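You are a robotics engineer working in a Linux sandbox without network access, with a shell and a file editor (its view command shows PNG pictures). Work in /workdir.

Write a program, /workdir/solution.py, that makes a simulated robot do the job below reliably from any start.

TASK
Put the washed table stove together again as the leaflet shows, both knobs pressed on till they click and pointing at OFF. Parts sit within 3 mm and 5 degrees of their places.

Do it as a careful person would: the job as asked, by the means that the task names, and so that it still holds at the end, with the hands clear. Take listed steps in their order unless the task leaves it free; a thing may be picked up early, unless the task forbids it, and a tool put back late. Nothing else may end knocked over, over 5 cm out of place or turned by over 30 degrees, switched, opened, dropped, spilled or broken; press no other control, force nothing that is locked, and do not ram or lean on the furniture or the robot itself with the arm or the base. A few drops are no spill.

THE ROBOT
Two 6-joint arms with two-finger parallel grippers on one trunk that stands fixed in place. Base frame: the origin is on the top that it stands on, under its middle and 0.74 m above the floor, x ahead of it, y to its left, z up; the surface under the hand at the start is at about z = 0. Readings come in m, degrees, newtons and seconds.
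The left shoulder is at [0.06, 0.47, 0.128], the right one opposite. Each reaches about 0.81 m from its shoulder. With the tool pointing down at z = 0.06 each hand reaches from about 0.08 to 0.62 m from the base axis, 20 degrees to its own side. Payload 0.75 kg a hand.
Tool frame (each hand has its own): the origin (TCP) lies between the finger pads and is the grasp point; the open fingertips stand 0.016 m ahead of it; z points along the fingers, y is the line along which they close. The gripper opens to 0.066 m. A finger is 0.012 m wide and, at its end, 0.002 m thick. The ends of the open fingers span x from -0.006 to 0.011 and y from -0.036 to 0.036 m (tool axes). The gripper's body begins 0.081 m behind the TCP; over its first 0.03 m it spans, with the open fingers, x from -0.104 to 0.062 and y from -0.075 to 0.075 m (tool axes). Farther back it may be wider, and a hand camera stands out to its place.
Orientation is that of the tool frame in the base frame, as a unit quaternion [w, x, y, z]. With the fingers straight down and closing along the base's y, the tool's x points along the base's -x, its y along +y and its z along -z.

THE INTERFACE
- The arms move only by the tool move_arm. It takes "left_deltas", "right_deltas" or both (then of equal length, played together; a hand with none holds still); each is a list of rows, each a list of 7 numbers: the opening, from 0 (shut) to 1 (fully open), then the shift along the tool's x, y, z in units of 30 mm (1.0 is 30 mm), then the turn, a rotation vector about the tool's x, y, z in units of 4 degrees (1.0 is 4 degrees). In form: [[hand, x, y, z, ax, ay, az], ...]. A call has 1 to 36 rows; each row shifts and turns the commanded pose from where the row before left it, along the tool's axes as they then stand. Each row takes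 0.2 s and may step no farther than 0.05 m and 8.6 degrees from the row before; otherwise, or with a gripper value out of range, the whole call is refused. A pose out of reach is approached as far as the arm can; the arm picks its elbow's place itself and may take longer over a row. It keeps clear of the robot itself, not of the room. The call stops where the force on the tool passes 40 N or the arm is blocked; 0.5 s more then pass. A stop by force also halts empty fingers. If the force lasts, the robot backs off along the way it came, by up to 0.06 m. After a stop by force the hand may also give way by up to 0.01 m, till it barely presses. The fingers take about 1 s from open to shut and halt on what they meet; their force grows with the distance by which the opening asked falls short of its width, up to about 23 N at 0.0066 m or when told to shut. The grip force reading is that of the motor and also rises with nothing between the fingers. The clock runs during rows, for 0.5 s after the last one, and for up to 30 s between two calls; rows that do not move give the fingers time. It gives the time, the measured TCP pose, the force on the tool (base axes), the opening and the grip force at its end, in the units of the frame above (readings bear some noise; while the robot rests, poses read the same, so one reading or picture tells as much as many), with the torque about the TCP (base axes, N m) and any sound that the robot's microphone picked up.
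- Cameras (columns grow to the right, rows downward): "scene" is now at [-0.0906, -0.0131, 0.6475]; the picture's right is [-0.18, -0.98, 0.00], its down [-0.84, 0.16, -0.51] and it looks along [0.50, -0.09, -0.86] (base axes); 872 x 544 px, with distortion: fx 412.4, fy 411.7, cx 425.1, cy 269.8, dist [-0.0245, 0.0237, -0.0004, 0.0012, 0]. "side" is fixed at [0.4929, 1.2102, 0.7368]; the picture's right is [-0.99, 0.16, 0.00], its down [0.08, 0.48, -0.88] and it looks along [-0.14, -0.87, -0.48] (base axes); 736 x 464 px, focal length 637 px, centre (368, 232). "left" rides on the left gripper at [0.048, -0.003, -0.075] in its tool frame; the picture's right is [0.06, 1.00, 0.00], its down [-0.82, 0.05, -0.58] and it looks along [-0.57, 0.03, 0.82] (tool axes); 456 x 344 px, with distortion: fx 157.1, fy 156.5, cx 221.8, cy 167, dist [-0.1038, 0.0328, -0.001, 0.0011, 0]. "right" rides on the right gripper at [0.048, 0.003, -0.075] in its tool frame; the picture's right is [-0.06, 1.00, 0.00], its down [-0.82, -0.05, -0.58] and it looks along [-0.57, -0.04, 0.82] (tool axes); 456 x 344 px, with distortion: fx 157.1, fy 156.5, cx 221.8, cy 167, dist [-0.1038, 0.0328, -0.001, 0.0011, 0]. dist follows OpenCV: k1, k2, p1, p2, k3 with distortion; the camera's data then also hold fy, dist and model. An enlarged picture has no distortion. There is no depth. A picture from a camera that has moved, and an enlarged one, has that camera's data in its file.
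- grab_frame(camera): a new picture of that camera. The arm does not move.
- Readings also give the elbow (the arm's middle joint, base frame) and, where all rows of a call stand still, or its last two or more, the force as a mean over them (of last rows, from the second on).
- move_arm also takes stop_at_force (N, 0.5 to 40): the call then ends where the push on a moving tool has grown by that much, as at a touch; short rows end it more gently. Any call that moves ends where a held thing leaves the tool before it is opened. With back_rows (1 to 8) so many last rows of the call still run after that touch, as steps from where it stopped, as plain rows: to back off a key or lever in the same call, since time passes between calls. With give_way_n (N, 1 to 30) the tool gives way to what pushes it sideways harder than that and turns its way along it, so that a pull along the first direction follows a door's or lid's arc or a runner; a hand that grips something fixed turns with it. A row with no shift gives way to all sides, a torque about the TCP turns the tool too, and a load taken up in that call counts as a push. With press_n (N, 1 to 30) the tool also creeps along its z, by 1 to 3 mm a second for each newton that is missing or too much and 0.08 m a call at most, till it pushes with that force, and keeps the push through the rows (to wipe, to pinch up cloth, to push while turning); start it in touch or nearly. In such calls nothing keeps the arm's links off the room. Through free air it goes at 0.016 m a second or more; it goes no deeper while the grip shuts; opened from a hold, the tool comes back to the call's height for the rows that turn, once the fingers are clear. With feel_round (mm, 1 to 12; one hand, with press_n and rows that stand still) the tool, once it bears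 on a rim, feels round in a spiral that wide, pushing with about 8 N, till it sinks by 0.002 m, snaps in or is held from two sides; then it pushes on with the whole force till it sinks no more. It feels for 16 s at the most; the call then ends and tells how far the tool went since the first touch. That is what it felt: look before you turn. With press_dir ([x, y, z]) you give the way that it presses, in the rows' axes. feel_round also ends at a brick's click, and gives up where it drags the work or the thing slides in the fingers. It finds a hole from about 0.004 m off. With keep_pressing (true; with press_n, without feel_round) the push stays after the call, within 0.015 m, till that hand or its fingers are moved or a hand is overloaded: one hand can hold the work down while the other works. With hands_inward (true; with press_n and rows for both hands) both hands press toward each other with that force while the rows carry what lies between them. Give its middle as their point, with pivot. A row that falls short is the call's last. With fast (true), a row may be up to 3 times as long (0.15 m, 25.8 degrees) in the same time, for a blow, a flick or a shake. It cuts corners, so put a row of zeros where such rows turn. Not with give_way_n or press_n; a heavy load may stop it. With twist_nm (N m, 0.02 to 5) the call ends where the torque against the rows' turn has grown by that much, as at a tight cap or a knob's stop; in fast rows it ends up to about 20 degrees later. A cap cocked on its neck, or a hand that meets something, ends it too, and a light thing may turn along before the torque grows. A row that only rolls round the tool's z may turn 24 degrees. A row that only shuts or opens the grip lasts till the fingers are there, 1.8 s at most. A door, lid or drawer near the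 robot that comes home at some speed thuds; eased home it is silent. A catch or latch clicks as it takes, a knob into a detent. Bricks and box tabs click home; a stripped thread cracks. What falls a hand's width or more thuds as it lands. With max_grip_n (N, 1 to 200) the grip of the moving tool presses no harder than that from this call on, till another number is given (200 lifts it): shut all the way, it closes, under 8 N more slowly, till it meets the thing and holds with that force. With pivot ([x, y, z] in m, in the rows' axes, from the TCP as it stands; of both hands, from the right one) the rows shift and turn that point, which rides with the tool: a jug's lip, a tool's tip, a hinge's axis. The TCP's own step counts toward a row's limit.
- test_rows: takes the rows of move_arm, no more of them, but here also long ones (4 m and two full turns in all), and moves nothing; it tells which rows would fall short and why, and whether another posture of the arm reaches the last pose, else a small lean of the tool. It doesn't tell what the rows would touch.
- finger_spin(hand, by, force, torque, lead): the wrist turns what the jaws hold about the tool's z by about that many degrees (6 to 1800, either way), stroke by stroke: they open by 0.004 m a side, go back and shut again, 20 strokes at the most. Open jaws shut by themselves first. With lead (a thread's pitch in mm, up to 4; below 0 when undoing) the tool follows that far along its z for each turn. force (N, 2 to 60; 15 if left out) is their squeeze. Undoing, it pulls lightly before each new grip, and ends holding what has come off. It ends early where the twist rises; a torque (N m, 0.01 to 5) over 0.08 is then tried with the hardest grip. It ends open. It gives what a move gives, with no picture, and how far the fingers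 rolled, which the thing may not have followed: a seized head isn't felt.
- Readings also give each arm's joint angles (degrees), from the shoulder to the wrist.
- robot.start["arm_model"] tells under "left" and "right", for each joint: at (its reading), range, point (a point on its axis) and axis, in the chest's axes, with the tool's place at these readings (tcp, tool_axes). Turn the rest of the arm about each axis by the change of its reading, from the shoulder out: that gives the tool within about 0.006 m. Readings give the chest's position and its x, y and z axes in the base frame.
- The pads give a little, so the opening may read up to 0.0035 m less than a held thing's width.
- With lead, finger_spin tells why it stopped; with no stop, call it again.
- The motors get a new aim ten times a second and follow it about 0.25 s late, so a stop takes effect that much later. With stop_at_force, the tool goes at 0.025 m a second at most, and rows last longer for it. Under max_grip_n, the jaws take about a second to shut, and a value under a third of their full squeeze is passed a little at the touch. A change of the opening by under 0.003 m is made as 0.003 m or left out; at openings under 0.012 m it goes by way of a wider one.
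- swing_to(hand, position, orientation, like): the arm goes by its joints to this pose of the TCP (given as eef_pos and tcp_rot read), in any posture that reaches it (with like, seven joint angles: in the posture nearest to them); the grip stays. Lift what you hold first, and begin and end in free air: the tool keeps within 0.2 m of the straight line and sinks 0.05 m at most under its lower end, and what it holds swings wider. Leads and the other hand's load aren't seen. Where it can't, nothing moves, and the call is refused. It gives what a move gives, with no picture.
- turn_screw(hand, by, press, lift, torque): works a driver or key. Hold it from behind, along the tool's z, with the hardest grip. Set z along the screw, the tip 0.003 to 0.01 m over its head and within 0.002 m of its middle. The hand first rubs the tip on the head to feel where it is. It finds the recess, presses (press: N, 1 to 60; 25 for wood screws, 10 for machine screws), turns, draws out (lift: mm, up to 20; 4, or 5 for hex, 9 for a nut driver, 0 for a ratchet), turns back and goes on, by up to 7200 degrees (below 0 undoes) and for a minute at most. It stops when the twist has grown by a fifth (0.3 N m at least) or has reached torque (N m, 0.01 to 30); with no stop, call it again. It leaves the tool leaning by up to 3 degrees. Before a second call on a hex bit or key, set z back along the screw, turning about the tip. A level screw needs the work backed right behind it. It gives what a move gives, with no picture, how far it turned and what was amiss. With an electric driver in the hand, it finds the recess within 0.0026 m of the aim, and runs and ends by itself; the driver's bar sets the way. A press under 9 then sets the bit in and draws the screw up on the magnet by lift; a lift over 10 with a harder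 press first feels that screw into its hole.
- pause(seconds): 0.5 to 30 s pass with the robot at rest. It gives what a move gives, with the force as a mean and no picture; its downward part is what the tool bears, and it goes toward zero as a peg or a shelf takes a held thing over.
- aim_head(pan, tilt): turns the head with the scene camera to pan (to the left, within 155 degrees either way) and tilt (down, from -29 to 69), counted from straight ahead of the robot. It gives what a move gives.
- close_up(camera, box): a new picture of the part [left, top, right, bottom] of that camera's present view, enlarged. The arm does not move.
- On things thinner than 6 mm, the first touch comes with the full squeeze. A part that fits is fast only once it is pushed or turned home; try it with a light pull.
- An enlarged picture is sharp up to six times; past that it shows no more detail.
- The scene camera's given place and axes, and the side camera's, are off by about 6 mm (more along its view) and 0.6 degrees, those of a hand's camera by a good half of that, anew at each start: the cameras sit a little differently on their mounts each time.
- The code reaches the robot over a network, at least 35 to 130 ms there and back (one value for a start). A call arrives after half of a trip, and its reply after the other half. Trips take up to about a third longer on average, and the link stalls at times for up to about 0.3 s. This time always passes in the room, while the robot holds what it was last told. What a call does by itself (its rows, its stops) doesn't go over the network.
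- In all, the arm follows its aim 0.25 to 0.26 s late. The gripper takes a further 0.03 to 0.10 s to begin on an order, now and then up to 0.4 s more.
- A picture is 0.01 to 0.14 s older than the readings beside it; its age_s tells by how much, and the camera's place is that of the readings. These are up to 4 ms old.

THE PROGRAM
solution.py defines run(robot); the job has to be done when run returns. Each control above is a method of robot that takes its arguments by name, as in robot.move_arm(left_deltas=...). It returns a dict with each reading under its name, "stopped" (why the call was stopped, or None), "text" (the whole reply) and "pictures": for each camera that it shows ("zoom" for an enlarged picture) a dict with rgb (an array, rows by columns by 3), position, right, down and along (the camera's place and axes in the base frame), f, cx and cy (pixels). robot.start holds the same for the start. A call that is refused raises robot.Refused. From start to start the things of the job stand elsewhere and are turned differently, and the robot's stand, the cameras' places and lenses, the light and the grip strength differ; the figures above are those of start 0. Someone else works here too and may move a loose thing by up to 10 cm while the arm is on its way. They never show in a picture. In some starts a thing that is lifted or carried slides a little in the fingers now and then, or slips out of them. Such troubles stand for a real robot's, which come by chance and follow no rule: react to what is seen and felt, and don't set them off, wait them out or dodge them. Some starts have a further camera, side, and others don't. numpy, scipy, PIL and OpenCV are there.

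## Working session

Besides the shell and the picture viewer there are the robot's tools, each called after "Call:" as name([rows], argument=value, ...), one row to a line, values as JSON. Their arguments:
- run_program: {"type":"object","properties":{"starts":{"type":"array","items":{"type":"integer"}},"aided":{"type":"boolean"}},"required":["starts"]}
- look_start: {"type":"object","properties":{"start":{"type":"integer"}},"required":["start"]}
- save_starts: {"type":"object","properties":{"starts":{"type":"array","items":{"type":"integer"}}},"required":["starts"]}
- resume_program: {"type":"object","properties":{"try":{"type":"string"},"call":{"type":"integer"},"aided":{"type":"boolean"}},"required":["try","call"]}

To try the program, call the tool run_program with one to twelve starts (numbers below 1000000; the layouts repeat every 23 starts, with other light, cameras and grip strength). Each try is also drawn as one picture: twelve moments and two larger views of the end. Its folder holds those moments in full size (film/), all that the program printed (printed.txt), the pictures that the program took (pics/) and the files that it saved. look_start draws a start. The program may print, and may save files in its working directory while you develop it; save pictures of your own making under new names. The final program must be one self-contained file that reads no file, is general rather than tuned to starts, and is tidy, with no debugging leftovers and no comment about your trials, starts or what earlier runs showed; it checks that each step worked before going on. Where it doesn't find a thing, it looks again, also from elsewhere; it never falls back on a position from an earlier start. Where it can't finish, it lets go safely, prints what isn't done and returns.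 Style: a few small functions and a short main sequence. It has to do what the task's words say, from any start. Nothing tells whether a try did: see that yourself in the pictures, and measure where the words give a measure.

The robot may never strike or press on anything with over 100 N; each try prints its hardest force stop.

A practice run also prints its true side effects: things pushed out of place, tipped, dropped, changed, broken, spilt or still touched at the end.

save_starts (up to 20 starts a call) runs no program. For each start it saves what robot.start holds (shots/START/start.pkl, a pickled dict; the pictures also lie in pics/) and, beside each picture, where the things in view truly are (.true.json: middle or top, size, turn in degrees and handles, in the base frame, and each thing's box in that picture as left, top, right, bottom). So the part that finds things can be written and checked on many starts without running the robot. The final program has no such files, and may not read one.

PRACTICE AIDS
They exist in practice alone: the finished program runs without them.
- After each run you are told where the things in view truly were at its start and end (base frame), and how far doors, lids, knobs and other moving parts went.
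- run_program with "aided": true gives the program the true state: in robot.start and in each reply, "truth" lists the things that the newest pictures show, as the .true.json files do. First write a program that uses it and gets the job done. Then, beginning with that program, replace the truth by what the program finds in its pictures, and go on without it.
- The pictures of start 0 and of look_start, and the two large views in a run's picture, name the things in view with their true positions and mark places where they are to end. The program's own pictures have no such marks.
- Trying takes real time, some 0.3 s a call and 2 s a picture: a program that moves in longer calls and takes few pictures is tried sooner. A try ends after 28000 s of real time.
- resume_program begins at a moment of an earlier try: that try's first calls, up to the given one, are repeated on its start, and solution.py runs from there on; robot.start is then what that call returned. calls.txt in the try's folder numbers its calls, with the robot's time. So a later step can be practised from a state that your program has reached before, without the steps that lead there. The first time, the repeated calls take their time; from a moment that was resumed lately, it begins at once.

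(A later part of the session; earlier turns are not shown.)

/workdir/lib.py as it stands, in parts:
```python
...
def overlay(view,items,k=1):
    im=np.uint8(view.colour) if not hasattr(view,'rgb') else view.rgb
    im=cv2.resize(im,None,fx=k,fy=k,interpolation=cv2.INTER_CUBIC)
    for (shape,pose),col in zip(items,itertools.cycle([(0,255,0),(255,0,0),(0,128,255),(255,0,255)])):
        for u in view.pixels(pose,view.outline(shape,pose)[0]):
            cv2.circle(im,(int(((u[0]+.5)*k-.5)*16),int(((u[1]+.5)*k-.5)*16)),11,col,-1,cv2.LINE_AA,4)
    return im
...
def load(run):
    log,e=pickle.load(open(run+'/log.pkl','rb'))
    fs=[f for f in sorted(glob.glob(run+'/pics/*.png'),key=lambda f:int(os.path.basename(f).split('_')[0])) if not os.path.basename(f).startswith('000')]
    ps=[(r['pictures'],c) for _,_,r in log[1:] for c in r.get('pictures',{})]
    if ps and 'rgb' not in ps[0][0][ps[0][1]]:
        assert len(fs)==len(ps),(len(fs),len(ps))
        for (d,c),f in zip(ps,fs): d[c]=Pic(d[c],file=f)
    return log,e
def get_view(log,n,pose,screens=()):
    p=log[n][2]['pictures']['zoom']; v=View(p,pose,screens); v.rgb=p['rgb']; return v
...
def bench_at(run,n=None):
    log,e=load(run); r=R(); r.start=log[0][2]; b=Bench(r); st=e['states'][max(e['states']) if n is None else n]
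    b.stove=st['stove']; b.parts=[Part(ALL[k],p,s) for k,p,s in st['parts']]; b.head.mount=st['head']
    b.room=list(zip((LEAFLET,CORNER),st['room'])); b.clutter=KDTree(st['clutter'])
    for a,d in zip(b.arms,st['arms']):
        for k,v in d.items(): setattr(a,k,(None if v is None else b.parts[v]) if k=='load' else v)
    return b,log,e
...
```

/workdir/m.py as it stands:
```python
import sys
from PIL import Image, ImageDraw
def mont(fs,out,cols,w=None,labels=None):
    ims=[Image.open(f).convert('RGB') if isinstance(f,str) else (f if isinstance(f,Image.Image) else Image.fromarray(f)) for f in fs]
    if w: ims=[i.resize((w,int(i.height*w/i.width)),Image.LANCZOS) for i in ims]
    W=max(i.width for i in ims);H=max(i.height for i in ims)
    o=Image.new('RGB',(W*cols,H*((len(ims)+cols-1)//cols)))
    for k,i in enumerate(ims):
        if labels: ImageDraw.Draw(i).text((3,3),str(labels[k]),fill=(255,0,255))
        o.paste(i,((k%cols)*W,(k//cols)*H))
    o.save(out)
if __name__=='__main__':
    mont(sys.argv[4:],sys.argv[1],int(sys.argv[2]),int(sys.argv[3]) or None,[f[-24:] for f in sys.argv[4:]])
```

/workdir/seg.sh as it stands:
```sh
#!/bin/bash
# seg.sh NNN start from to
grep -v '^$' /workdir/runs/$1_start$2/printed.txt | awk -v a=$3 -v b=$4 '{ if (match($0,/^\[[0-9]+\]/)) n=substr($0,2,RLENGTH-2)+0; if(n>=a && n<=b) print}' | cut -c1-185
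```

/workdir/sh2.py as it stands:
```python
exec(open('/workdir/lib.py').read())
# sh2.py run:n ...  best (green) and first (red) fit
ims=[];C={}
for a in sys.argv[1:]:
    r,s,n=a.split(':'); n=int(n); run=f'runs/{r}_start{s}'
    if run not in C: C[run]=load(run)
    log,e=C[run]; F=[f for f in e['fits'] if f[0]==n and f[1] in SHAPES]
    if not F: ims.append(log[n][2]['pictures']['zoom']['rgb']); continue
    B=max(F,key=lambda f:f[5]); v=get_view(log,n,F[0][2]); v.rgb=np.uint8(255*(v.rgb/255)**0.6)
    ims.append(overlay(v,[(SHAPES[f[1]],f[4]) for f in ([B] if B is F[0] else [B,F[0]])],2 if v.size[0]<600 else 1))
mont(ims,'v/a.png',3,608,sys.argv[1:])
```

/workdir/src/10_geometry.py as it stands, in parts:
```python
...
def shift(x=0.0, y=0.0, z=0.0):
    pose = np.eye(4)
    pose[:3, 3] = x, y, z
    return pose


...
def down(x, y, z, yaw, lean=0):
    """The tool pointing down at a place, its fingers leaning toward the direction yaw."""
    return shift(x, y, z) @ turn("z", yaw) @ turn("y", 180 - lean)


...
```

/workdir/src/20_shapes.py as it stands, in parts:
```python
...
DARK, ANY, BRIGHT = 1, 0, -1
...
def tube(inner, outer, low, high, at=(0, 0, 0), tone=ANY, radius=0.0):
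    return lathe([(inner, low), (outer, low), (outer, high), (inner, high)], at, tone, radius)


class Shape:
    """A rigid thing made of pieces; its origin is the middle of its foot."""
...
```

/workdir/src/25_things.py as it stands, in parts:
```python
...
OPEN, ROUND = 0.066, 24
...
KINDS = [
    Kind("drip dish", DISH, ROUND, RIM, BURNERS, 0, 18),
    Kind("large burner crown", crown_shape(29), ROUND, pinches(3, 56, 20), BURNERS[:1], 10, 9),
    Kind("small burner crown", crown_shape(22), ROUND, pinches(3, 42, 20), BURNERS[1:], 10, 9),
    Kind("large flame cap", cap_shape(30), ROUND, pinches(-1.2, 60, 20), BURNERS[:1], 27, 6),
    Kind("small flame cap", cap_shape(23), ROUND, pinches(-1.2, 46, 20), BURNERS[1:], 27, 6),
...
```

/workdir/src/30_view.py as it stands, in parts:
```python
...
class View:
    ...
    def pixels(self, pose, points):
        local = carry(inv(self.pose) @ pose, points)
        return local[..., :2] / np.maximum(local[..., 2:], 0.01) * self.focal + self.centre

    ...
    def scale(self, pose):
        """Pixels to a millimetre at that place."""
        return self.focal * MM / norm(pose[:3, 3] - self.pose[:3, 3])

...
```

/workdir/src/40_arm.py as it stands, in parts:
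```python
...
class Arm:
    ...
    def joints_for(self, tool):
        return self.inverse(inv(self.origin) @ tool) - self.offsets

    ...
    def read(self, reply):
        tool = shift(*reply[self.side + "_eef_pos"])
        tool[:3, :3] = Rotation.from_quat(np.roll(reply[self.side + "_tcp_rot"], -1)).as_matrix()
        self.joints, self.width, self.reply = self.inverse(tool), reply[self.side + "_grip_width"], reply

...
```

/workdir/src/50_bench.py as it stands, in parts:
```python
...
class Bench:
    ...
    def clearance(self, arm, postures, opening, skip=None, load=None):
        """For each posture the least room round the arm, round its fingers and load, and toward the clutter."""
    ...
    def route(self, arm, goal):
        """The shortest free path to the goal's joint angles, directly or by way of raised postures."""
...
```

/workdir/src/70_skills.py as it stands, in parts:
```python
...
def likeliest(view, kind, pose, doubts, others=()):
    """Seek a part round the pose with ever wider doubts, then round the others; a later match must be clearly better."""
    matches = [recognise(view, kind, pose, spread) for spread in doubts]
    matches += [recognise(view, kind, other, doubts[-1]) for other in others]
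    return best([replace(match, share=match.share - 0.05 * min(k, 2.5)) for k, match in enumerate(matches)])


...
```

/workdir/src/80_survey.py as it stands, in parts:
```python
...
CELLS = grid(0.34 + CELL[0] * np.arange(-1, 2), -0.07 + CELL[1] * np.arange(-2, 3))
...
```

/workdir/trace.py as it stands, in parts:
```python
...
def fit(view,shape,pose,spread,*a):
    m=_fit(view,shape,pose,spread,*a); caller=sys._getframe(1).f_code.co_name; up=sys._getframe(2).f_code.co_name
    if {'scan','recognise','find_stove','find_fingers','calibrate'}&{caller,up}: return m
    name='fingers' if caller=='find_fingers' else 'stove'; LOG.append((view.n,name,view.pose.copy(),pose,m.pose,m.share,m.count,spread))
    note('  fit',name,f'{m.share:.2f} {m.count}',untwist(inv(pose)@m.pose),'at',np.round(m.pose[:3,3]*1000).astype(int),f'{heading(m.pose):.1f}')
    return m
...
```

View /workdir/runs/023_start97/film.png

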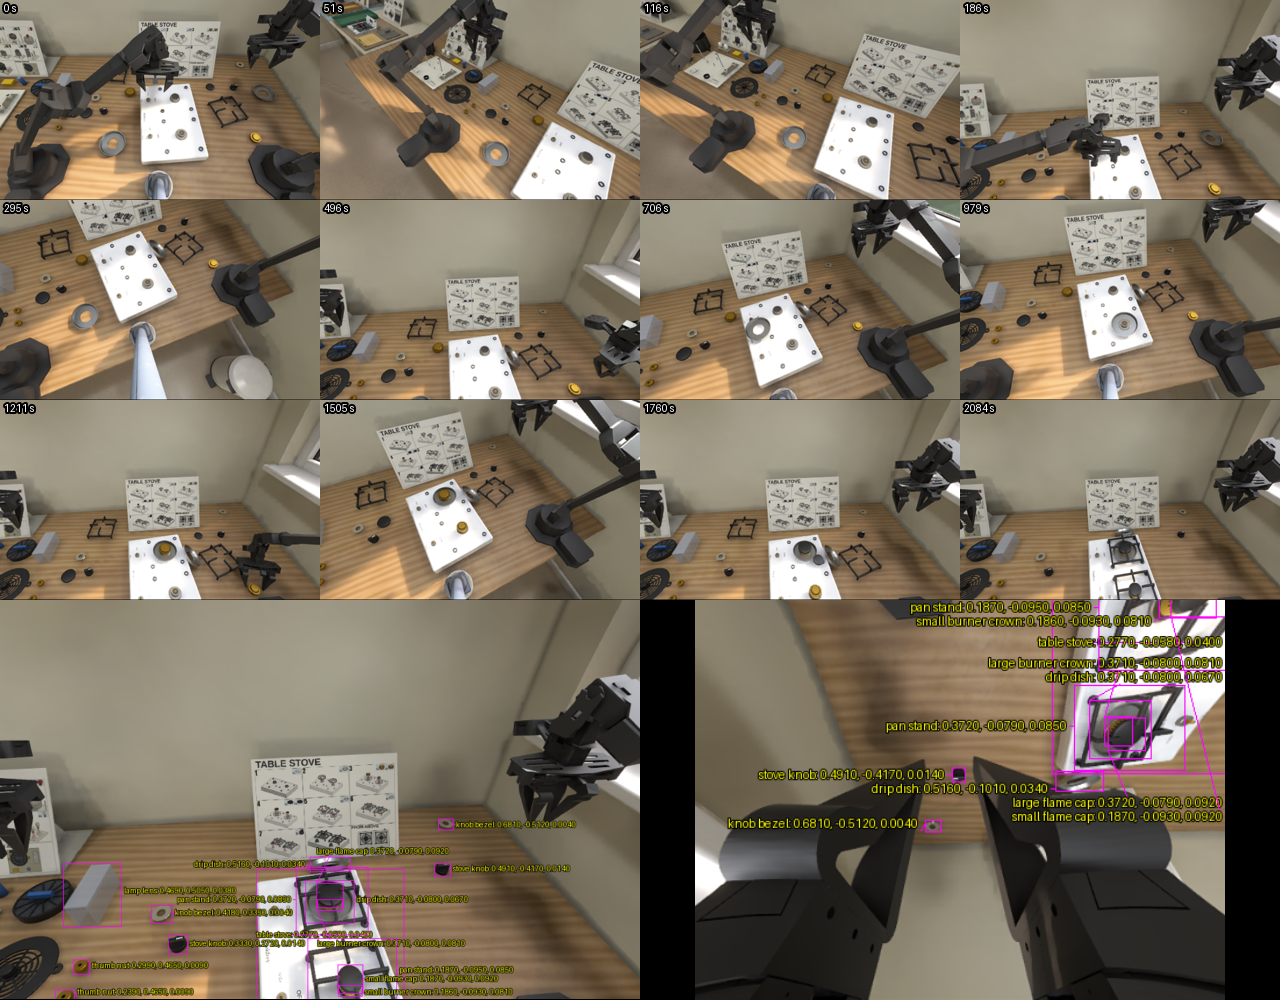

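```bash
cd /workdir; for s in 92 93 94 95 96 99 100 101 102; do echo "#### $s"; grep -E 'DROP|Looking|GIVE UP|DONE|====|SURVEY' runs/023_start$s/printed.txt | grep -v 'test drop' | tail -9 | cut -c1-170; done
```

```text
#### 92
[537] DROP large flame cap [ 423.0   83.0  111.0] tilt 17 stove [-163.0 -119.0] -> ([0.425, 0.111, 0.021], 140, 28)
[621] SURVEY missing [] corner [ 770.0 -685.0] cpu 53
Looking again: no large flame cap is in sight and within reach.
[705] SURVEY missing [] corner [ 770.0 -685.0] cpu 52
Looking again: no large flame cap is in sight and within reach.
[789] SURVEY missing [] corner [ 770.0 -685.0] cpu 51
Looking again: no large flame cap is in sight and within reach.
    if DROPS['fails']>3: raise RuntimeError('GIVE UP')
RuntimeError: GIVE UP
#### 93
[443] SURVEY missing ['large burner crown'] corner [ 770.0 -585.0] cpu 72
Looking again: the right arm has no free way.
[556] SURVEY missing ['large burner crown'] corner [ 770.0 -590.0] cpu 70
Looking again: the right arm has no free way.
[669] SURVEY missing [] corner [ 770.0 -585.0] cpu 61
[669] ==== large burner crown left cost 1.9 grasp 0 seat 0 from [409.0 307.0  -4.0] cpu 0.6
Looking again: the large burner crown is not where it was.
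    if DROPS['fails']>3: raise RuntimeError('GIVE UP')
RuntimeError: GIVE UP
#### 94
[523] DROP large flame cap [ 407.0  172.0  142.0] tilt 0 stove [-223.0  110.0] -> ([0.407, 0.171, 0.019], 30, 1)
[603] SURVEY missing ['large flame cap'] corner [ 720.0 -640.0] cpu 56
Looking again: no large flame cap is in sight and within reach.
[731] SURVEY missing [] corner [ 720.0 -640.0] cpu 53
Looking again: no large flame cap is in sight and within reach.
[811] SURVEY missing ['large flame cap'] corner [ 720.0 -640.0] cpu 49
Looking again: no large flame cap is in sight and within reach.
    if DROPS['fails']>3: raise RuntimeError('GIVE UP')
RuntimeError: GIVE UP
#### 95
[468] DROP large burner crown [ 470.0  304.0  121.0] tilt 0 stove [-284.0  185.0] -> ([0.45, 0.303, 0.027], 121, 20)
[558] SURVEY missing ['large burner crown'] corner [ 770.0 -590.0] cpu 69
Looking again: the right arm has no free way.
[673] SURVEY missing ['large burner crown'] corner [ 770.0 -590.0] cpu 59
Looking again: the right arm has no free way.
[787] SURVEY missing ['large burner crown'] corner [ 770.0 -590.0] cpu 60
Looking again: the right arm has no free way.
    if DROPS['fails']>3: raise RuntimeError('GIVE UP')
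RuntimeError: GIVE UP
#### 96
[764] DROP large flame cap [ 349.0  151.0  150.0] tilt 1 stove [-191.0   48.0] -> ([0.359, 0.216, 0.018], 150, 66)
[844] SURVEY missing [] corner [ 720.0 -635.0] cpu 46
Looking again: no large flame cap is in sight and within reach.
[924] SURVEY missing [] corner [ 720.0 -635.0] cpu 44
Looking again: no large flame cap is in sight and within reach.
[1006] SURVEY missing [] corner [ 720.0 -635.0] cpu 50
Looking again: no large flame cap is in sight and within reach.
    if DROPS['fails']>3: raise RuntimeError('GIVE UP')
RuntimeError: GIVE UP
#### 99
[543] DROP small flame cap [ 374.0 -414.0  132.0] tilt 0 stove [ 323.0   79.0] -> ([0.37, -0.414, 0.005], 180, 4)
[617] SURVEY missing [] corner [ 725.0 -690.0] cpu 54
Looking again: no small flame cap is in sight and within reach.
[691] SURVEY missing [] corner [ 725.0 -690.0] cpu 52
Looking again: no small flame cap is in sight and within reach.
[765] SURVEY missing [] corner [ 720.0 -690.0] cpu 52
Looking again: no small flame cap is in sight and within reach.
    if DROPS['fails']>3: raise RuntimeError('GIVE UP')
RuntimeError: GIVE UP
#### 100
[468] DROP pan stand [ 322.0 -177.0  118.0] tilt 1 stove [-146.0   15.0] -> ([0.33, -0.216, 0.081], 40, 40)
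[532] SURVEY missing ['pan stand'] corner [ 720.0 -640.0] cpu 105
Looking again: no pan stand is in sight and within reach.
[630] SURVEY missing ['pan stand'] corner [ 725.0 -640.0] cpu 100
Looking again: no pan stand is in sight and within reach.
[731] SURVEY missing ['pan stand'] corner [ 720.0 -640.0] cpu 86
Looking again: no pan stand is in sight and within reach.
    if DROPS['fails']>3: raise RuntimeError('GIVE UP')
RuntimeError: GIVE UP
#### 101
[706] SURVEY missing [] corner [ 720.0 -635.0] cpu 54
[706] ==== large flame cap left cost 1.8 grasp 5 seat 0 from [ 192.0  286.0    1.0] cpu 0.6
[734] ==== small flame cap right cost 1.2 grasp 0 seat 0 from [ 557.0 -414.0    0.0] cpu 0.6
[762] ==== pan stand right cost 0.6 grasp 0 seat 1 from [ 383.0 -347.0   -0.0] cpu 0.4
[790] ==== pan stand left cost 0.7 grasp 3 seat 0 from [403.0 257.0  -0.0] cpu 0.1
[816] DROP pan stand [ 409.0  202.0   94.0] tilt 0 stove [-241.0  115.0] -> ([0.421, 0.201, 0.047], 20, 12)
[886] SURVEY missing [] corner [ 720.0 -635.0] cpu 89
[886] ==== pan stand left cost 1.2 grasp 0 seat 0 from [ 417.0  195.0   23.0] cpu 0.1
[914] DONE
#### 102
[792] ==== pan stand right cost 0.6 grasp 0 seat 1 from [ 444.0 -407.0   -0.0] cpu 1.2
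[817] DROP pan stand [ 441.0 -294.0   98.0] tilt 0 stove [ 204.0   69.0] -> ([0.439, -0.313, 0.053], 27, 19)
[887] SURVEY missing [] corner [ 770.0 -690.0] cpu 84
[887] ==== pan stand right cost 1.2 grasp 3 seat 1 from [ 438.0 -303.0   31.0] cpu 1.2
[915] ==== pan stand left cost 1.3 grasp 4 seat 0 from [395.0 217.0  -1.0] cpu 0.1
[940] DROP pan stand [ 326.0  181.0  110.0] tilt 15 stove [-279.0   -9.0] -> ([0.325, 0.167, 0.053], 27, 15)
[1004] SURVEY missing [] corner [ 770.0 -690.0] cpu 97
[1004] ==== pan stand left cost 2.1 grasp 3 seat 0 from [ 320.0  157.0   31.0] cpu 0.1
[1063] DONE
```

```bash
cd /workdir; cat lib.py; cat ev.py | head -40
```

```text
import glob,sys,pickle,os
for f in sorted(glob.glob('/workdir/src/[0-9]*.py')): exec(compile(open(f).read(),f,'exec'))
exec(open('/workdir/rec.py').read())
from m import mont
def note(*a): print(*a)
def overlay(view,items,k=1):
    im=np.uint8(view.colour) if not hasattr(view,'rgb') else view.rgb
    im=cv2.resize(im,None,fx=k,fy=k,interpolation=cv2.INTER_CUBIC)
    for (shape,pose),col in zip(items,itertools.cycle([(0,255,0),(255,0,0),(0,128,255),(255,0,255)])):
        for u in view.pixels(pose,view.outline(shape,pose)[0]):
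            cv2.circle(im,(int(((u[0]+.5)*k-.5)*16),int(((u[1]+.5)*k-.5)*16)),11,col,-1,cv2.LINE_AA,4)
    return im
class Pic(dict):
    def __missing__(s,k): return cv2.imread(s['file'])[...,::-1].copy()
def load(run):
    log,e=pickle.load(open(run+'/log.pkl','rb'))
    fs=[f for f in sorted(glob.glob(run+'/pics/*.png'),key=lambda f:int(os.path.basename(f).split('_')[0])) if not os.path.basename(f).startswith('000')]
    ps=[(r['pictures'],c) for _,_,r in log[1:] for c in r.get('pictures',{})]
    if ps and 'rgb' not in ps[0][0][ps[0][1]]:
        assert len(fs)==len(ps),(len(fs),len(ps))
        for (d,c),f in zip(ps,fs): d[c]=Pic(d[c],file=f)
    return log,e
def get_view(log,n,pose,screens=()):
    p=log[n][2]['pictures']['zoom']; v=View(p,pose,screens); v.rgb=p['rgb']; return v
ALL=KINDS+list(UPTURNED.values())
SHAPES={**{k.name:k.shape for k in KINDS},**{k.name+'^':k.shape for k in UPTURNED.values()},'stove':STOVE,'body':BODY,'leaflet':LEAFLET}
def show_calls(run,ns,out='v/a.png',cols=3,w=608):
    log,e=load(run); ims=[]
    for n in ns:
        F=[f for f in e['fits'] if f[0]==n and f[1] in SHAPES]
        if F: v=get_view(log,n,F[0][2]); ims.append(overlay(v,[(SHAPES[f[1]],f[4]) for f in F],2 if v.size[0]<600 else 1))
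        else: ims.append(log[n][2]['pictures']['zoom']['rgb'])
    mont(ims,out,cols,w,ns)
class R: pass
def bench_at(run,n=None):
    log,e=load(run); r=R(); r.start=log[0][2]; b=Bench(r); st=e['states'][max(e['states']) if n is None else n]
    b.stove=st['stove']; b.parts=[Part(ALL[k],p,s) for k,p,s in st['parts']]; b.head.mount=st['head']
    b.room=list(zip((LEAFLET,CORNER),st['room'])); b.clutter=KDTree(st['clutter'])
    for a,d in zip(b.arms,st['arms']):
        for k,v in d.items(): setattr(a,k,(None if v is None else b.parts[v]) if k=='load' else v)
    return b,log,e
def all_truth(log,upto=None):
    T={}
    for n,k,r in log[:upto]:
        for t in (r.get('truth') or []): T[t['name'],tuple(t['centre'])]=t
    return list(T.values())
exec(open('/workdir/lib.py').read())
def collect(names,runs):
    D=[]
    for run in runs:
        if not os.path.exists(run+'/log.pkl'): continue
        log,e=load(run); ks=sorted(e['states'])
        if len(ks)<2: continue
        st=e['states'][ks[1]]
        for n in sorted({f[0] for f in e['fits'] if f[1] in names}):
            side=log[n][1].get('camera')
            if side not in('left','right'): continue
            F=[f for f in e['fits'] if f[0]==n and f[1] in names]
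            if len(F)<2: continue
            w=[r[side+'_grip_width'] for _,_,r in log[:n] if side+'_grip_width' in r][-1]
            tool=F[0][2]@inv(st['arms'][side=='right']['mount'])
            T=[t for t in log[n][2].get('truth') or [] if t['name']==F[0][1]]
            if not T: continue
            t=min(T,key=lambda t:norm(t['centre'][:2]-F[0][3][:2,3]))
            if norm(t['centre'][:2]-F[0][3][:2,3])>0.015 or t['tilt']>90: continue
            D.append(dict(run=run,n=n,name=F[0][1],pic=log[n][2]['pictures']['zoom'],cam=F[0][2],tool=tool,w=w,t=t,G=[(f[3],f[7]) for f in F]))
    return D
def evaluate(D,variants,pen=0.05):
    R={k:[] for k in variants}
    for d in D:
        v=View(d['pic'],d['cam'],[(fingers(d['w']),d['tool'])])
        for k,shapes in variants.items():
            ms=[fit(v,shapes[d['name']],p,s) for p,s in d['G']]
            i=np.argmax([m.share-pen*min(j,2.5) for j,m in enumerate(ms)]); m=ms[i]
            c=carry(m.pose,np.array([[0,0,d['t']['size'][2]/2]]))[0]
            R[k].append([m.share,i,abs(tilt(m.pose)-d['t']['tilt']),*((c-d['t']['centre'])*1000),*(m.pose[:3,3]*1000)])
    return {k:np.array(r) for k,r in R.items()}
def report(D,R):
    for k,r in R.items():
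        print(k,'share min %.2f p5 %.2f med %.2f'%tuple(np.percentile(r[:,0],[0,5,50])),'nonfirst',int((r[:,1]>0).sum()),'tilt>2.5:',int((r[:,2]>2.5).sum()),'of',len(r),'xy rms %.2f z mean %.2f sd %.2f'%(np.sqrt((r[:,3:5]**2).sum(1).mean()),r[:,5].mean(),r[:,5].std()),[(D[i]['run'][5:8]+D[i]['run'][14:],D[i]['n'],round(r[i,2])) for i in np.flatnonzero(r[:,2]>2.5)][:8])
```

```bash
cd /workdir; cat > a71.py <<'EOF'
exec(open('/workdir/lib.py').read())
for run in sorted(glob.glob('runs/0[12]*_start*')):
    if run[5:8] in ('021','023') or not os.path.exists(run+'/log.pkl'): continue
    try: log,e=pickle.load(open(run+'/log.pkl','rb'))
    except Exception as x: continue
    for n,(name,k,r) in enumerate(log):
        if name=='move_arm' and r.get('stopped') and 'left the tool' in r['stopped']:
            side='left' if 'left_deltas' in k else 'right'
            m=n
            while m>0 and not (log[m][0]=='move_arm' and side+'_deltas' in log[m][1] and log[m][1][side+'_deltas'][-1][0]>0): m-=1
            p0=np.array(log[m][2][side+'_eef_pos']); p1=np.array(r[side+'_eef_pos'])
            TR=[t for t in e.get('track',[]) if t['n']==n]
            load_=TR[0]['load'] if TR else None
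            after=None
            for j in range(n,min(n+120,len(log))):
                T=[t for t in (log[j][2].get('truth') or []) if t['name']==load_ and norm(np.array(t['centre'][:2])-p1[:2])<0.15]
                if T: after=min(T,key=lambda t:norm(np.array(t['centre'][:2])-p1[:2]))
            print(run[5:],n,load_,'dxy',round(norm((p1-p0)[:2])*1000),'z',round(p1[2]*1000),'dt',round(r['time']-log[m+1][2]['time'],1),'->',after and (round(norm(np.array(after['centre'][:2])-p0[:2])*1000),after['centre'][2],after['tilt']))
EOF
python3 a71.py
```

```text
015_start31 132 drip dish dxy 4 z 56 dt 2.4 -> (23, 0.117, 1)
016_start35 355 large flame cap dxy 182 z 148 dt 7.0 -> (171, 0.006, 178)
016_start36 254 large flame cap dxy 2 z 46 dt 2.3 -> (7, 0.115, 0)
016_start38 284 small flame cap dxy 31 z 123 dt 4.5 -> (61, 0.117, 179)
016_start39 358 large flame cap dxy 3 z 48 dt 1.7 -> (24, 0.115, 0)
018_start34 304 large burner crown dxy 0 z 49 dt 2.1 -> (24, 0.122, 0)
018_start34 565 pan stand dxy 1 z 132 dt 5.0 -> (20, 0.101, 0)
018_start37 138 drip dish dxy 47 z 130 dt 5.1 -> (37, 0.007, 0)
018_start37 249 drip dish dxy 0 z 61 dt 2.1 -> (60, 0.007, 0)
018_start37 358 drip dish dxy 2 z 56 dt 2.5 -> (56, 0.007, 0)
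018_start49 136 drip dish dxy 34 z 113 dt 4.9 -> (34, 0.007, 0)
019_start56 170 small burner crown dxy 22 z 128 dt 4.2 -> (25, 0.011, 0)
020_start60 350 small burner crown dxy 28 z 126 dt 4.6 -> (16, 0.011, 0)
020_start65 425 pan stand dxy 2 z 75 dt 2.2 -> (26, 0.1, 0)
022_start60 171 drip dish dxy 2 z 55 dt 2.3 -> (94, 0.12, 1)
022_start60 391 large flame cap dxy 2 z 44 dt 2.5 -> (27, 0.12, 0)
022_start60 560 pan stand dxy 1 z 77 dt 2.2 -> (25, 0.099, 0)
```

```bash
cd /workdir; ./seg.sh 023 103 598 760 | grep -E 'see large burner|Looking|SURVEY' | head -30; ./seg.sh 023 93 443 480 | grep -v '   move' | head -30
```

```text
Looking again: test drop.
[648]   see large burner crown 0.39 81 at [295 592  -1] err [ -1.4 444.7  -0.8] tilt 0.1/180
[650]   see large burner crown 0.42 88 at [293 147  -1] err [-2.9  0.4 -0.8] tilt 0.1/180
[652]   see large burner crown 0.33 72 at [ 393  331    0] err [  97.3  183.5    0.2] tilt 0.1/180
[656]   see large burner crown 0.33 68 at [ 285  140   21] err [-14.4  -5.0  20.7] tilt 18.9/180
[692] SURVEY missing ['large burner crown'] corner [ 770.0 -690.0] cpu 58
[695]   see large burner crown 0.03 7 at [ 195  273    0] err [-101.5  126.0   -0.0] tilt 0.0/180
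[698]   see large burner crown 0.00 0 at [-10 343  -3] err [-305.7  196.1   -3.3] tilt 0.7/180
[701]   see large burner crown 0.35 71 at [ 293  154    0] err [-3.1  7.1 -0.1] tilt 0.1/180
[702]   see large burner crown 0.17 31 at [ 385  247    0] err [ 89.2  99.7   0.0] tilt 0.0/180
[705]   see large burner crown 0.22 46 at [ 459  620    1] err [ 162.6  472.7    0.8] tilt 0.1/180
[708]   see large burner crown 0.29 60 at [ 610   60    0] err [314.4 -87.5   0.3] tilt 0.1/180
[711]   see large burner crown 0.20 26 at [ 497  610    0] err [ 201.3  463.0    0.5] tilt 0.0/180
[715]   see large burner crown 0.15 23 at [   3 -536    0] err [-292.6 -682.9   -0.2] tilt 0.0/180
[718]   see large burner crown 0.05 11 at [ 172 -381    0] err [-123.7 -528.3   -0.2] tilt 0.0/180
[721]   see large burner crown 0.36 47 at [ 192 -138   59] err [-104.2 -284.9   59.4] tilt 0.2/180
[722]   see large burner crown 0.26 54 at [ 30  30   0] err [-266.2 -117.4    0.5] tilt 0.0/180
[723]   see large burner crown 0.23 48 at [-10  31   0] err [-306.1 -116.1    0.4] tilt 0.1/180
[726]   see large burner crown 0.05 10 at [ 416 -548    0] err [ 120.2 -694.6    0.2] tilt 0.0/180
[731]   see large burner crown 0.23 45 at [ 382 -155   60] err [  86.0 -302.2   59.6] tilt 0.1/180
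[734]   see large burner crown 0.10 21 at [ 602 -666    0] err [ 306.2 -813.2   -0.1] tilt 0.0/180
[739]   see large burner crown 0.21 44 at [ 597 -152    0] err [ 300.8 -299.0   -0.1] tilt 0.0/180
[740]   see large burner crown 0.29 59 at [616   3  -1] err [ 320.1 -144.0   -1.3] tilt 0.1/180
Looking again: no large burner crown is in sight and within reach.
[443] SURVEY missing ['large burner crown'] corner [ 770.0 -585.0] cpu 72
[448]   see large burner crown 0.25 48 at [ 368  126   61] err [ -38.0 -179.7   61.1] tilt 0.0/180
[451]   see large burner crown 0.00 0 at [ 313  353    0] err [-92.8  46.7  -0.0] tilt 0.0/180
[456]   see large burner crown 0.00 0 at [ 526  372    0] err [119.5  65.7  -0.0] tilt 0.0/180
[457]   see large burner crown 0.04 9 at [ 683  367    0] err [276.7  61.1  -0.1] tilt 0.0/180
Looking again: the right arm has no free way.
[472]   fit stove 0.87 733 [ 0.3 -0.1 -0.1  0.0  0.0  0.0] at [ 344   11    0] -90.0
```

```bash
cd /workdir; grep -h DROP runs/023*/printed.txt | cut -c1-140 | sort -k3,5 ; python3 sh2.py 023:103:650 023:103:701 023:103:656; ./seg.sh 023 93 380 700 | grep -E 'see large burner|approach' | awk '$0 ~ /err \[ *-?[0-9]?[0-9]\./' | head
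```

```text
[153] DROP drip dish [  -5.0 -272.0  129.0] tilt 18 stove [ 232.0 -299.0] -> ([0.005, -0.277, 0.007], 0, 11)
[154] DROP drip dish [ 300.0 -217.0  120.0] tilt 1 stove [ 168.0   10.0] -> ([0.3, -0.217, 0.07], 4, 0)
[155] DROP drip dish [ 171.0 -196.0  118.0] tilt 18 stove [ 105.0 -124.0] -> ([0.113, -0.182, 0.007], 0, 59)
[155] DROP drip dish [ 216.0 -115.0  118.0] tilt 16 stove [ 75.0 -84.0] -> ([0.213, -0.118, 0.067], 0, 4)
[156] DROP drip dish [ 346.0 -168.0  112.0] tilt 0 stove [-59.0 131.0] -> ([0.351, -0.203, 0.04], 45, 35)
[158] DROP drip dish [ 129.0   59.0  104.0] tilt 3 stove [ 182.0 -146.0] -> ([0.123, 0.04, 0.047], 60, 20)
[158] DROP drip dish [ 212.0 -197.0  117.0] tilt 1 stove [  59.0  153.0] -> ([0.209, -0.219, 0.037], 39, 22)
[158] DROP drip dish [ 282.0   73.0   97.0] tilt 8 stove [-174.0  -61.0] -> ([0.283, 0.072, 0.07], 4, 1)
[189] DROP drip dish [ 169.0 -167.0  116.0] tilt 13 stove [ 178.0 -175.0] -> ([0.151, -0.165, 0.007], 0, 18)
[265] DROP drip dish [ 253.0 -352.0  111.0] tilt 1 stove [-32.0 160.0] -> ([0.252, -0.365, 0.037], 40, 13)
[311] DROP drip dish [ 198.0   67.0  101.0] tilt 5 stove [-114.0  -97.0] -> ([0.195, 0.061, 0.073], 13, 6)
[316] DROP drip dish [ 331.0 -314.0  124.0] tilt 7 stove [-53.0 208.0] -> ([0.345, -0.304, 0.024], 20, 18)
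[319] DROP drip dish [ 313.0   82.0  109.0] tilt 5 stove [ -52.0 -122.0] -> ([0.281, 0.142, 0.021], 17, 68)
[319] DROP drip dish [ 335.0 -244.0   95.0] tilt 7 stove [146.0 -33.0] -> ([0.335, -0.243, 0.067], 0, 1)
[330] DROP drip dish [ 299.0   26.0   96.0] tilt 9 stove [-29.0 -67.0] -> ([0.3, 0.026, 0.07], 3, 1)
[283] DROP drip dish [266.0 -54.0 114.0] tilt 1 stove [ 14.0 -34.0] -> ([0.266, -0.055, 0.07], 3, 1)
[154] DROP drip dish [275.0 -20.0  92.0] tilt 12 stove [ 28.0 -28.0] -> ([0.274, -0.02, 0.07], 3, 1)
[280] DROP drip dish [295.0 -46.0 115.0] tilt 2 stove [56.0 -9.0] -> ([0.283, -0.043, 0.07], 4, 13)
[340] DROP large burner crown [ 219.0   75.0  140.0] tilt 0 stove [-114.0  -75.0] -> ([0.219, 0.075, 0.081], 25, 0)
[347] DROP large burner crown [ 419.0  261.0  135.0] tilt 2 stove [-250.0   75.0] -> ([0.406, 0.306, 0.011], 180, 47)
[468] DROP large burner crown [ 470.0  304.0  121.0] tilt 0 stove [-284.0  185.0] -> ([0.45, 0.303, 0.027], 121, 20)
[473] DROP large burner crown [ 117.0  133.0  125.0] tilt 5 stove [-172.0 -184.0] -> ([0.144, 0.12, 0.011], 0, 30)
[477] DROP large burner crown [ 136.0   99.0  129.0] tilt 0 stove [-211.0 -205.0] -> ([0.145, 0.124, 0.011], 0, 27)
[598] DROP large burner crown [ 285.0   35.0  126.0] tilt 0 stove [  25.0 -136.0] -> ([0.296, 0.147, 0.011], 180, 113)
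[518] DROP large flame cap [ 481.0  311.0  123.0] tilt 1 stove [-350.0  187.0] -> ([0.465, 0.377, 0.005], 180, 68)
[523] DROP large flame cap [ 407.0  172.0  142.0] tilt 0 stove [-223.0  110.0] -> ([0.407, 0.171, 0.019], 30, 1)
[537] DROP large flame cap [ 423.0   83.0  111.0] tilt 17 stove [-163.0 -119.0] -> ([0.425, 0.111, 0.021], 140, 28)
[656] DROP large flame cap [ 413.0  220.0  141.0] tilt 0 stove [-311.0   81.0] -> ([0.414, 0.221, 0.054], 0, 1)
[764] DROP large flame cap [ 349.0  151.0  150.0] tilt 1 stove [-191.0   48.0] -> ([0.359, 0.216, 0.018], 150, 66)
[776] DROP large flame cap [ 415.0  230.0  102.0] tilt 16 stove [-161.0 -260.0] -> ([0.409, 0.226, 0.005], 0, 7)
[1134] DROP pan stand [ 353.0 -296.0   91.0] tilt 0 stove [-56.0 259.0] -> ([0.353, -0.312, 0.025], 0, 16)
[347] DROP pan stand [ 476.0  219.0   93.0] tilt 2 stove [ 238.0 -165.0] -> ([0.46, 0.245, 0.025], 0, 31)
[468] DROP pan stand [ 322.0 -177.0  118.0] tilt 1 stove [-146.0   15.0] -> ([0.33, -0.216, 0.081], 40, 40)
[816] DROP pan stand [ 409.0  202.0   94.0] tilt 0 stove [-241.0  115.0] -> ([0.421, 0.201, 0.047], 20, 12)
[817] DROP pan stand [ 441.0 -294.0   98.0] tilt 0 stove [ 204.0   69.0] -> ([0.439, -0.313, 0.053], 27, 19)
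[940] DROP pan stand [ 326.0  181.0  110.0] tilt 15 stove [-279.0   -9.0] -> ([0.325, 0.167, 0.053], 27, 15)
    if DROPS['fails']>3: raise RuntimeError('GIVE UP')
    if DROPS['fails']>3: raise RuntimeError('GIVE UP')
    if DROPS['fails']>3: raise RuntimeError('GIVE UP')
    if DROPS['fails']>3: raise RuntimeError('GIVE UP')
    if DROPS['fails']>3: raise RuntimeError('GIVE UP')
    if DROPS['fails']>3: raise RuntimeError('GIVE UP')
    if DROPS['fails']>3: raise RuntimeError('GIVE UP')
    if DROPS['fails']>3: raise RuntimeError('GIVE UP')
    if DROPS['fails']>3: raise RuntimeError('GIVE UP')
[622] DROP small burner crown [ 351.0 -404.0  125.0] tilt 0 stove [ 363.0   53.0] -> ([0.348, -0.501, 0.011], 0, 98)
[1004] DROP small flame cap [ 318.0 -130.0  133.0] tilt 0 stove [-35.0  91.0] -> ([0.316, -0.132, 0.075], 12, 3)
[543] DROP small flame cap [ 374.0 -414.0  132.0] tilt 0 stove [ 323.0   79.0] -> ([0.37, -0.414, 0.005], 180, 4)
[401]   see large burner crown 0.28 59 at [ 414 -454    0] err [   8.4 -759.5   -0.3] tilt 0.0/180
[403]   see large burner crown 0.24 47 at [ 382  101   60] err [ -23.9 -204.7   59.7] tilt 0.1/180
[407]   see large burner crown 0.55 86 at [409 307  -4] err [ 1.3  0.5 -3.7] tilt 7.9/180
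[448]   see large burner crown 0.25 48 at [ 368  126   61] err [ -38.0 -179.7   61.1] tilt 0.0/180
[451]   see large burner crown 0.00 0 at [ 313  353    0] err [-92.8  46.7  -0.0] tilt 0.0/180
[516]   see large burner crown 0.25 52 at [ 414 -454    0] err [   8.2 -759.6   -0.2] tilt 0.1/180
[520]   see large burner crown 0.53 82 at [408 307  -3] err [ 0.9  0.2 -3.3] tilt 7.8/180
[561]   see large burner crown 0.30 57 at [ 368  126   61] err [ -38.0 -180.3   60.9] tilt 0.2/180
[562]   see large burner crown 0.17 35 at [ 386  147   61] err [ -19.7 -159.3   61.1] tilt 0.1/180
[627]   see large burner crown 0.19 38 at [ 382  102   60] err [ -24.4 -204.3   59.9] tilt 0.1/180
```

View /workdir/v/a.png

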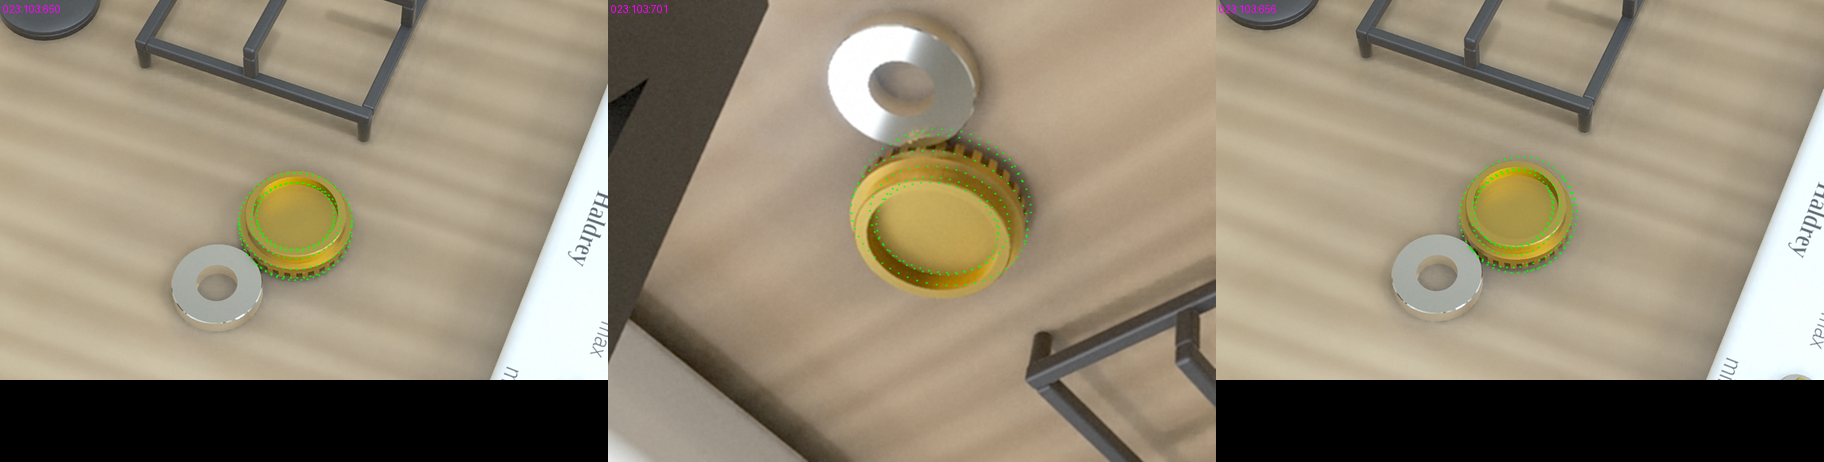

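```bash
cd /workdir; cat > a72.py <<'EOF'
exec(open('/workdir/lib.py').read())
for run in ('runs/023_start93','runs/023_start95','runs/023_start103'):
  b,log,e=bench_at(run)
  for arm in b.arms:
    q0=arm.joints=arm.joints_for(down(0.3, arm.shoulder[1] * 0.88, 0.36, 0))
    for cell in CELLS[(CELLS[:, 1] > 0) == (arm.side == "left")]:
        tools = [down(*cell, 0.24, yaw) @ shift(x=0.2) for yaw in range(0, 360, 20)]
        costs = b.costs(arm, [[tool] for tool in tools], OPEN)
        if costs.min()==np.inf: print(arm.side,cell*1000,'inf'); continue
        q=arm.joints_for(tools[costs.argmin()])
        try: n=len(b.route(arm,q)); arm.joints=q
        except Trouble as t: n=str(t)
        print(run[-3:],arm.side,cell*1000,round(costs.min(),1),q,b.clearance(arm,[q],OPEN)[0]*1000,n)
EOF
python3 a72.py; cat t10.py
```

```text
t93 left [  80.0  210.0] 0.3 [-133.0  -45.4  123.7    1.8  101.9  -75.2] [  28.0   69.0  178.8] 16
left [  80.0  490.0] inf
t93 left [ 340.0  210.0] 0.0 [-47.4 -33.3 117.5   1.8  96.0  -9.5] [  28.0   70.0  982.8] 9
t93 left [ 340.0  490.0] 0.2 [-29.8 -49.0 125.1   1.8 104.1 -52.0] [  22.8   69.0  979.9] 10
t93 left [ 600.0  210.0] 0.0 [-29.4   8.2  77.1   1.8  94.9 -11.5] [  28.0   70.0  985.8] 11
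t93 left [ 600.0  490.0] 0.0 [ 2.6 -3.8 91.9  1.8 92.1  0.5] [  28.0   70.0  157.2] 8
right [  80.0 -630.0] inf
t93 right [  80.0 -350.0] 5.3 [  13.4  -27.1  113.7   -0.1   94.9 -145.6] [   3.6   33.5  983.9] 25
t93 right [ 80.0 -70.0] 0.4 [116.3   2.4  84.9  -0.1  94.2  97.3] [  28.0   30.7  986.0] the right arm has no free way
right [ 340.0 -630.0] inf
t93 right [ 340.0 -350.0] 0.7 [ 57.9  -2.7  91.0  -0.1  93.3 118.8] [  22.3   70.0  985.9] 37
t93 right [340.0 -70.0] 0.2 [ 32.3   3.2  83.8  -0.1  94.5 -66.7] [  28.0   70.0  985.9] 25
right [ 600.0 -630.0] inf
t93 right [ 600.0 -350.0] 0.0 [  7.9  -0.3  88.2  -0.1  93.7 -11.2] [  28.0   35.2  986.0] 13
t93 right [600.0 -70.0] 0.1 [ 34.5  25.0  52.5  -0.1 104.0  -4.5] [  28.0   70.0  984.2] 8
t95 left [  80.0  210.0] 0.2 [-131.9  -47.0  124.8   -1.7  102.8  -71.1] [  27.2   69.0  193.8] 16
t95 left [  80.0  490.0] 1.3 [ -50.5  -31.5  116.7   -1.7   95.4 -169.6] [  28.0   70.0  983.3] 28
t95 left [ 340.0  210.0] 0.0 [-44.5 -33.7 118.1  -1.7  96.2  -3.7] [  28.0   70.0  982.9] 25
t95 left [ 340.0  490.0] 0.1 [-25.7 -49.1 125.6  -1.7 104.2 -44.9] [  23.8   69.0  980.0] 10
t95 left [ 600.0  210.0] 0.0 [-27.5   8.1  77.3  -1.7  95.2  -6.7] [  28.0   70.0  985.8] 11
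t95 left [ 600.0  490.0] 0.0 [ 4.4 -3.5 91.6 -1.7 92.4  5.2] [  28.0   70.0  155.3] 8
right [  80.0 -630.0] inf
t95 right [  80.0 -350.0] 3.4 [  14.3  -27.7  114.2   -1.2   92.9 -147.1] [   8.9   38.5  983.8] 25
t95 right [ 80.0 -70.0] 0.4 [117.7   2.4  84.9  -1.2  92.1  96.4] [  28.0   30.7  986.0] the right arm has no free way
right [ 340.0 -630.0] inf
t95 right [ 340.0 -350.0] 0.6 [ 59.1  -3.2  91.6  -1.2  91.0 117.8] [  26.7   70.0  986.0] 37
t95 right [340.0 -70.0] 0.1 [75.3 -3.1 91.5 -1.2 91.0 53.9] [  25.4   70.0  986.0] 13
right [ 600.0 -630.0] inf
t95 right [ 600.0 -350.0] 0.0 [  8.7  -1.0  88.9  -1.2  91.4 -12.6] [  28.0   40.2  986.0] 13
t95 right [600.0 -70.0] 0.1 [ 35.6  24.2  53.9  -1.2 101.3  -5.8] [  28.0   70.0  984.3] 8
103 left [  80.0  210.0] 0.2 [-133.0  -46.7  124.6    1.9  101.5  -68.4] [  27.7   69.0  175.2] 16
103 left [  80.0  490.0] 1.3 [ -52.3  -31.3  116.5    1.9   94.2 -167.6] [  28.0   70.0  983.3] 28
103 left [ 340.0  210.0] 0.0 [-46.4 -33.6 117.9   1.9  95.0  -1.7] [  28.0   70.0  211.1] 25
103 left [ 340.0  490.0] 0.1 [-27.9 -49.1 125.5   1.9 103.0 -43.3] [  24.0   69.0  229.1] 10
103 left [ 600.0  210.0] 0.0 [-29.1   8.2  77.1   1.9  94.1  -4.5] [  28.0   70.0  985.8] 11
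103 left [ 600.0  490.0] 0.0 [ 2.7 -3.5 91.7  1.9 91.3  7.3] [  28.0   70.0  144.2] 8
103 right [  80.0 -630.0] 0.7 [  6.6 -46.9 124.6  -0.6  99.5 125.3] [  26.8   69.0  980.4] 19
103 right [  80.0 -350.0] 0.9 [164.7 -33.9 118.1  -0.6  93.0 143.4] [  28.0   70.0  982.8] 24
103 right [ 80.0 -70.0] 0.1 [111.6 -22.3 110.0  -0.6  89.5  50.3] [  28.0   70.0  984.5] 8
103 right [ 340.0 -630.0] 0.0 [-14.4 -44.8 123.7  -0.6  98.2  24.2] [  28.0   57.1  980.8] 19
103 right [ 340.0 -350.0] 0.1 [ 30.9 -49.9 125.7  -0.6 101.4   9.5] [  22.0   69.0  979.8] 10
103 right [340.0 -70.0] 0.0 [ 53.1 -14.1 102.7  -0.6  88.5  -8.3] [  28.0   70.0  985.4] 8
103 right [ 600.0 -630.0] 0.1 [-4.2  4.5 82.0 -0.6 90.6 34.5] [  28.0   57.1  985.9] 16
103 right [ 600.0 -350.0] 0.0 [  9.0  -1.8  89.7  -0.6  89.2 -12.3] [  28.0   70.0  986.0] 10
103 right [600.0 -70.0] 0.1 [36.1 23.2 55.2 -0.6 98.8 -5.3] [  28.0   70.0  984.4] 8
def main(robot):
    bench=Bench(robot); withdraw(bench); calibrate_head(bench); survey(bench)
    for arm in bench.arms: calibrate(bench,arm)
    if abs(bench.stove[0,3]*1e6)%2<3:
      for kind in KINDS[3:5]:
        part=bench.loose(kind)[0]
        try:
          for _ in range(3):
            part.kind=UPTURNED[kind]; move=next_move(bench,kind); part.kind=kind
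            if move.seat is None: break
            if approach(bench,move):
                pick(bench,move); tip_over(bench,move.arm); note('FLIPPED',kind.name); break
        except Trouble as e: note('test skip',e)
        part.kind=kind
        withdraw(bench); survey(bench)
        note('NOW',[(p.kind.name,p.upturned) for p in bench.parts if 'cap' in p.kind.name],[(t['name'],t['tilt']) for t in robot.truth if 'cap' in t['name']])
    for kind in KINDS[:5]: assemble(bench,kind)
    note('DONE')
```

```bash
cd /workdir; cat > a73.py <<'EOF'
exec(open('/workdir/lib.py').read())
def ucs(r,ri=7,zb=13.5,tone=ANY):
    return Shape(tube(0, r, 4.6, zb), tube(r - ri, r - 3, zb, 21.3,tone=tone))
K=KINDS[1]; ims=[]
for run,n in (('103',650),('103',656),('103',701),('93',407),('93',520)):
    log,e=load('runs/023_start'+run); F=[f for f in e['fits'] if f[0]==n]
    v=get_view(log,n,F[0][2]); t=[t for t in log[n][2]['truth'] if t['name']==K.name][0]; p=shift(*t['centre'][:2])
    out=[]
    for ri,zb in ((7,13.5),(7.5,13.5),(8,13.5),(7.5,12.5),(7.5,11.5),(6.5,13.5)):
        m=likeliest(v,replace(K,shape=ucs(29,ri,zb)),p,[(3,3,1,.3,.3,8)]); out.append(f'{m.share:.2f}')
    m=likeliest(v,replace(K,shape=ucs(29,7.5)),p,[(3,3,1,.3,.3,8)]); u=likeliest(v,K,p,[(3,3,1,.3,.3,8)])
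    print(run,n,out,'upright %.2f'%u.share,(m.pose-p)[:3,3]*1000)
    im=overlay(v,[(ucs(29,7.5),m.pose)],3); c=(v.pixels(m.pose,np.array([[0,0,.01]]))[0]*3).astype(int); s=int(v.scale(m.pose)*3*45)
    ims.append(im[max(c[1]-s,0):c[1]+s,max(c[0]-s,0):c[0]+s])
mont(ims,'v/a.png',3,560,list('abcde'))
EOF
python3 a73.py
```

```text
103 650 ['0.85', '0.83', '0.61', '0.66', '0.60', '0.60'] upright 0.42 [-1.4  0.9 -0.1]
103 656 ['0.85', '0.86', '0.63', '0.67', '0.61', '0.62'] upright 0.40 [-1.5  0.8 -0.0]
103 701 ['0.80', '0.76', '0.65', '0.63', '0.55', '0.66'] upright 0.32 [-0.2  2.1 -0.0]
93 407 ['0.66', '0.71', '0.50', '0.59', '0.56', '0.57'] upright 0.40 [ 0.3 -0.1 -0.1]
93 520 ['0.66', '0.67', '0.49', '0.60', '0.59', '0.53'] upright 0.45 [ 0.2 -0.0 -0.1]
```

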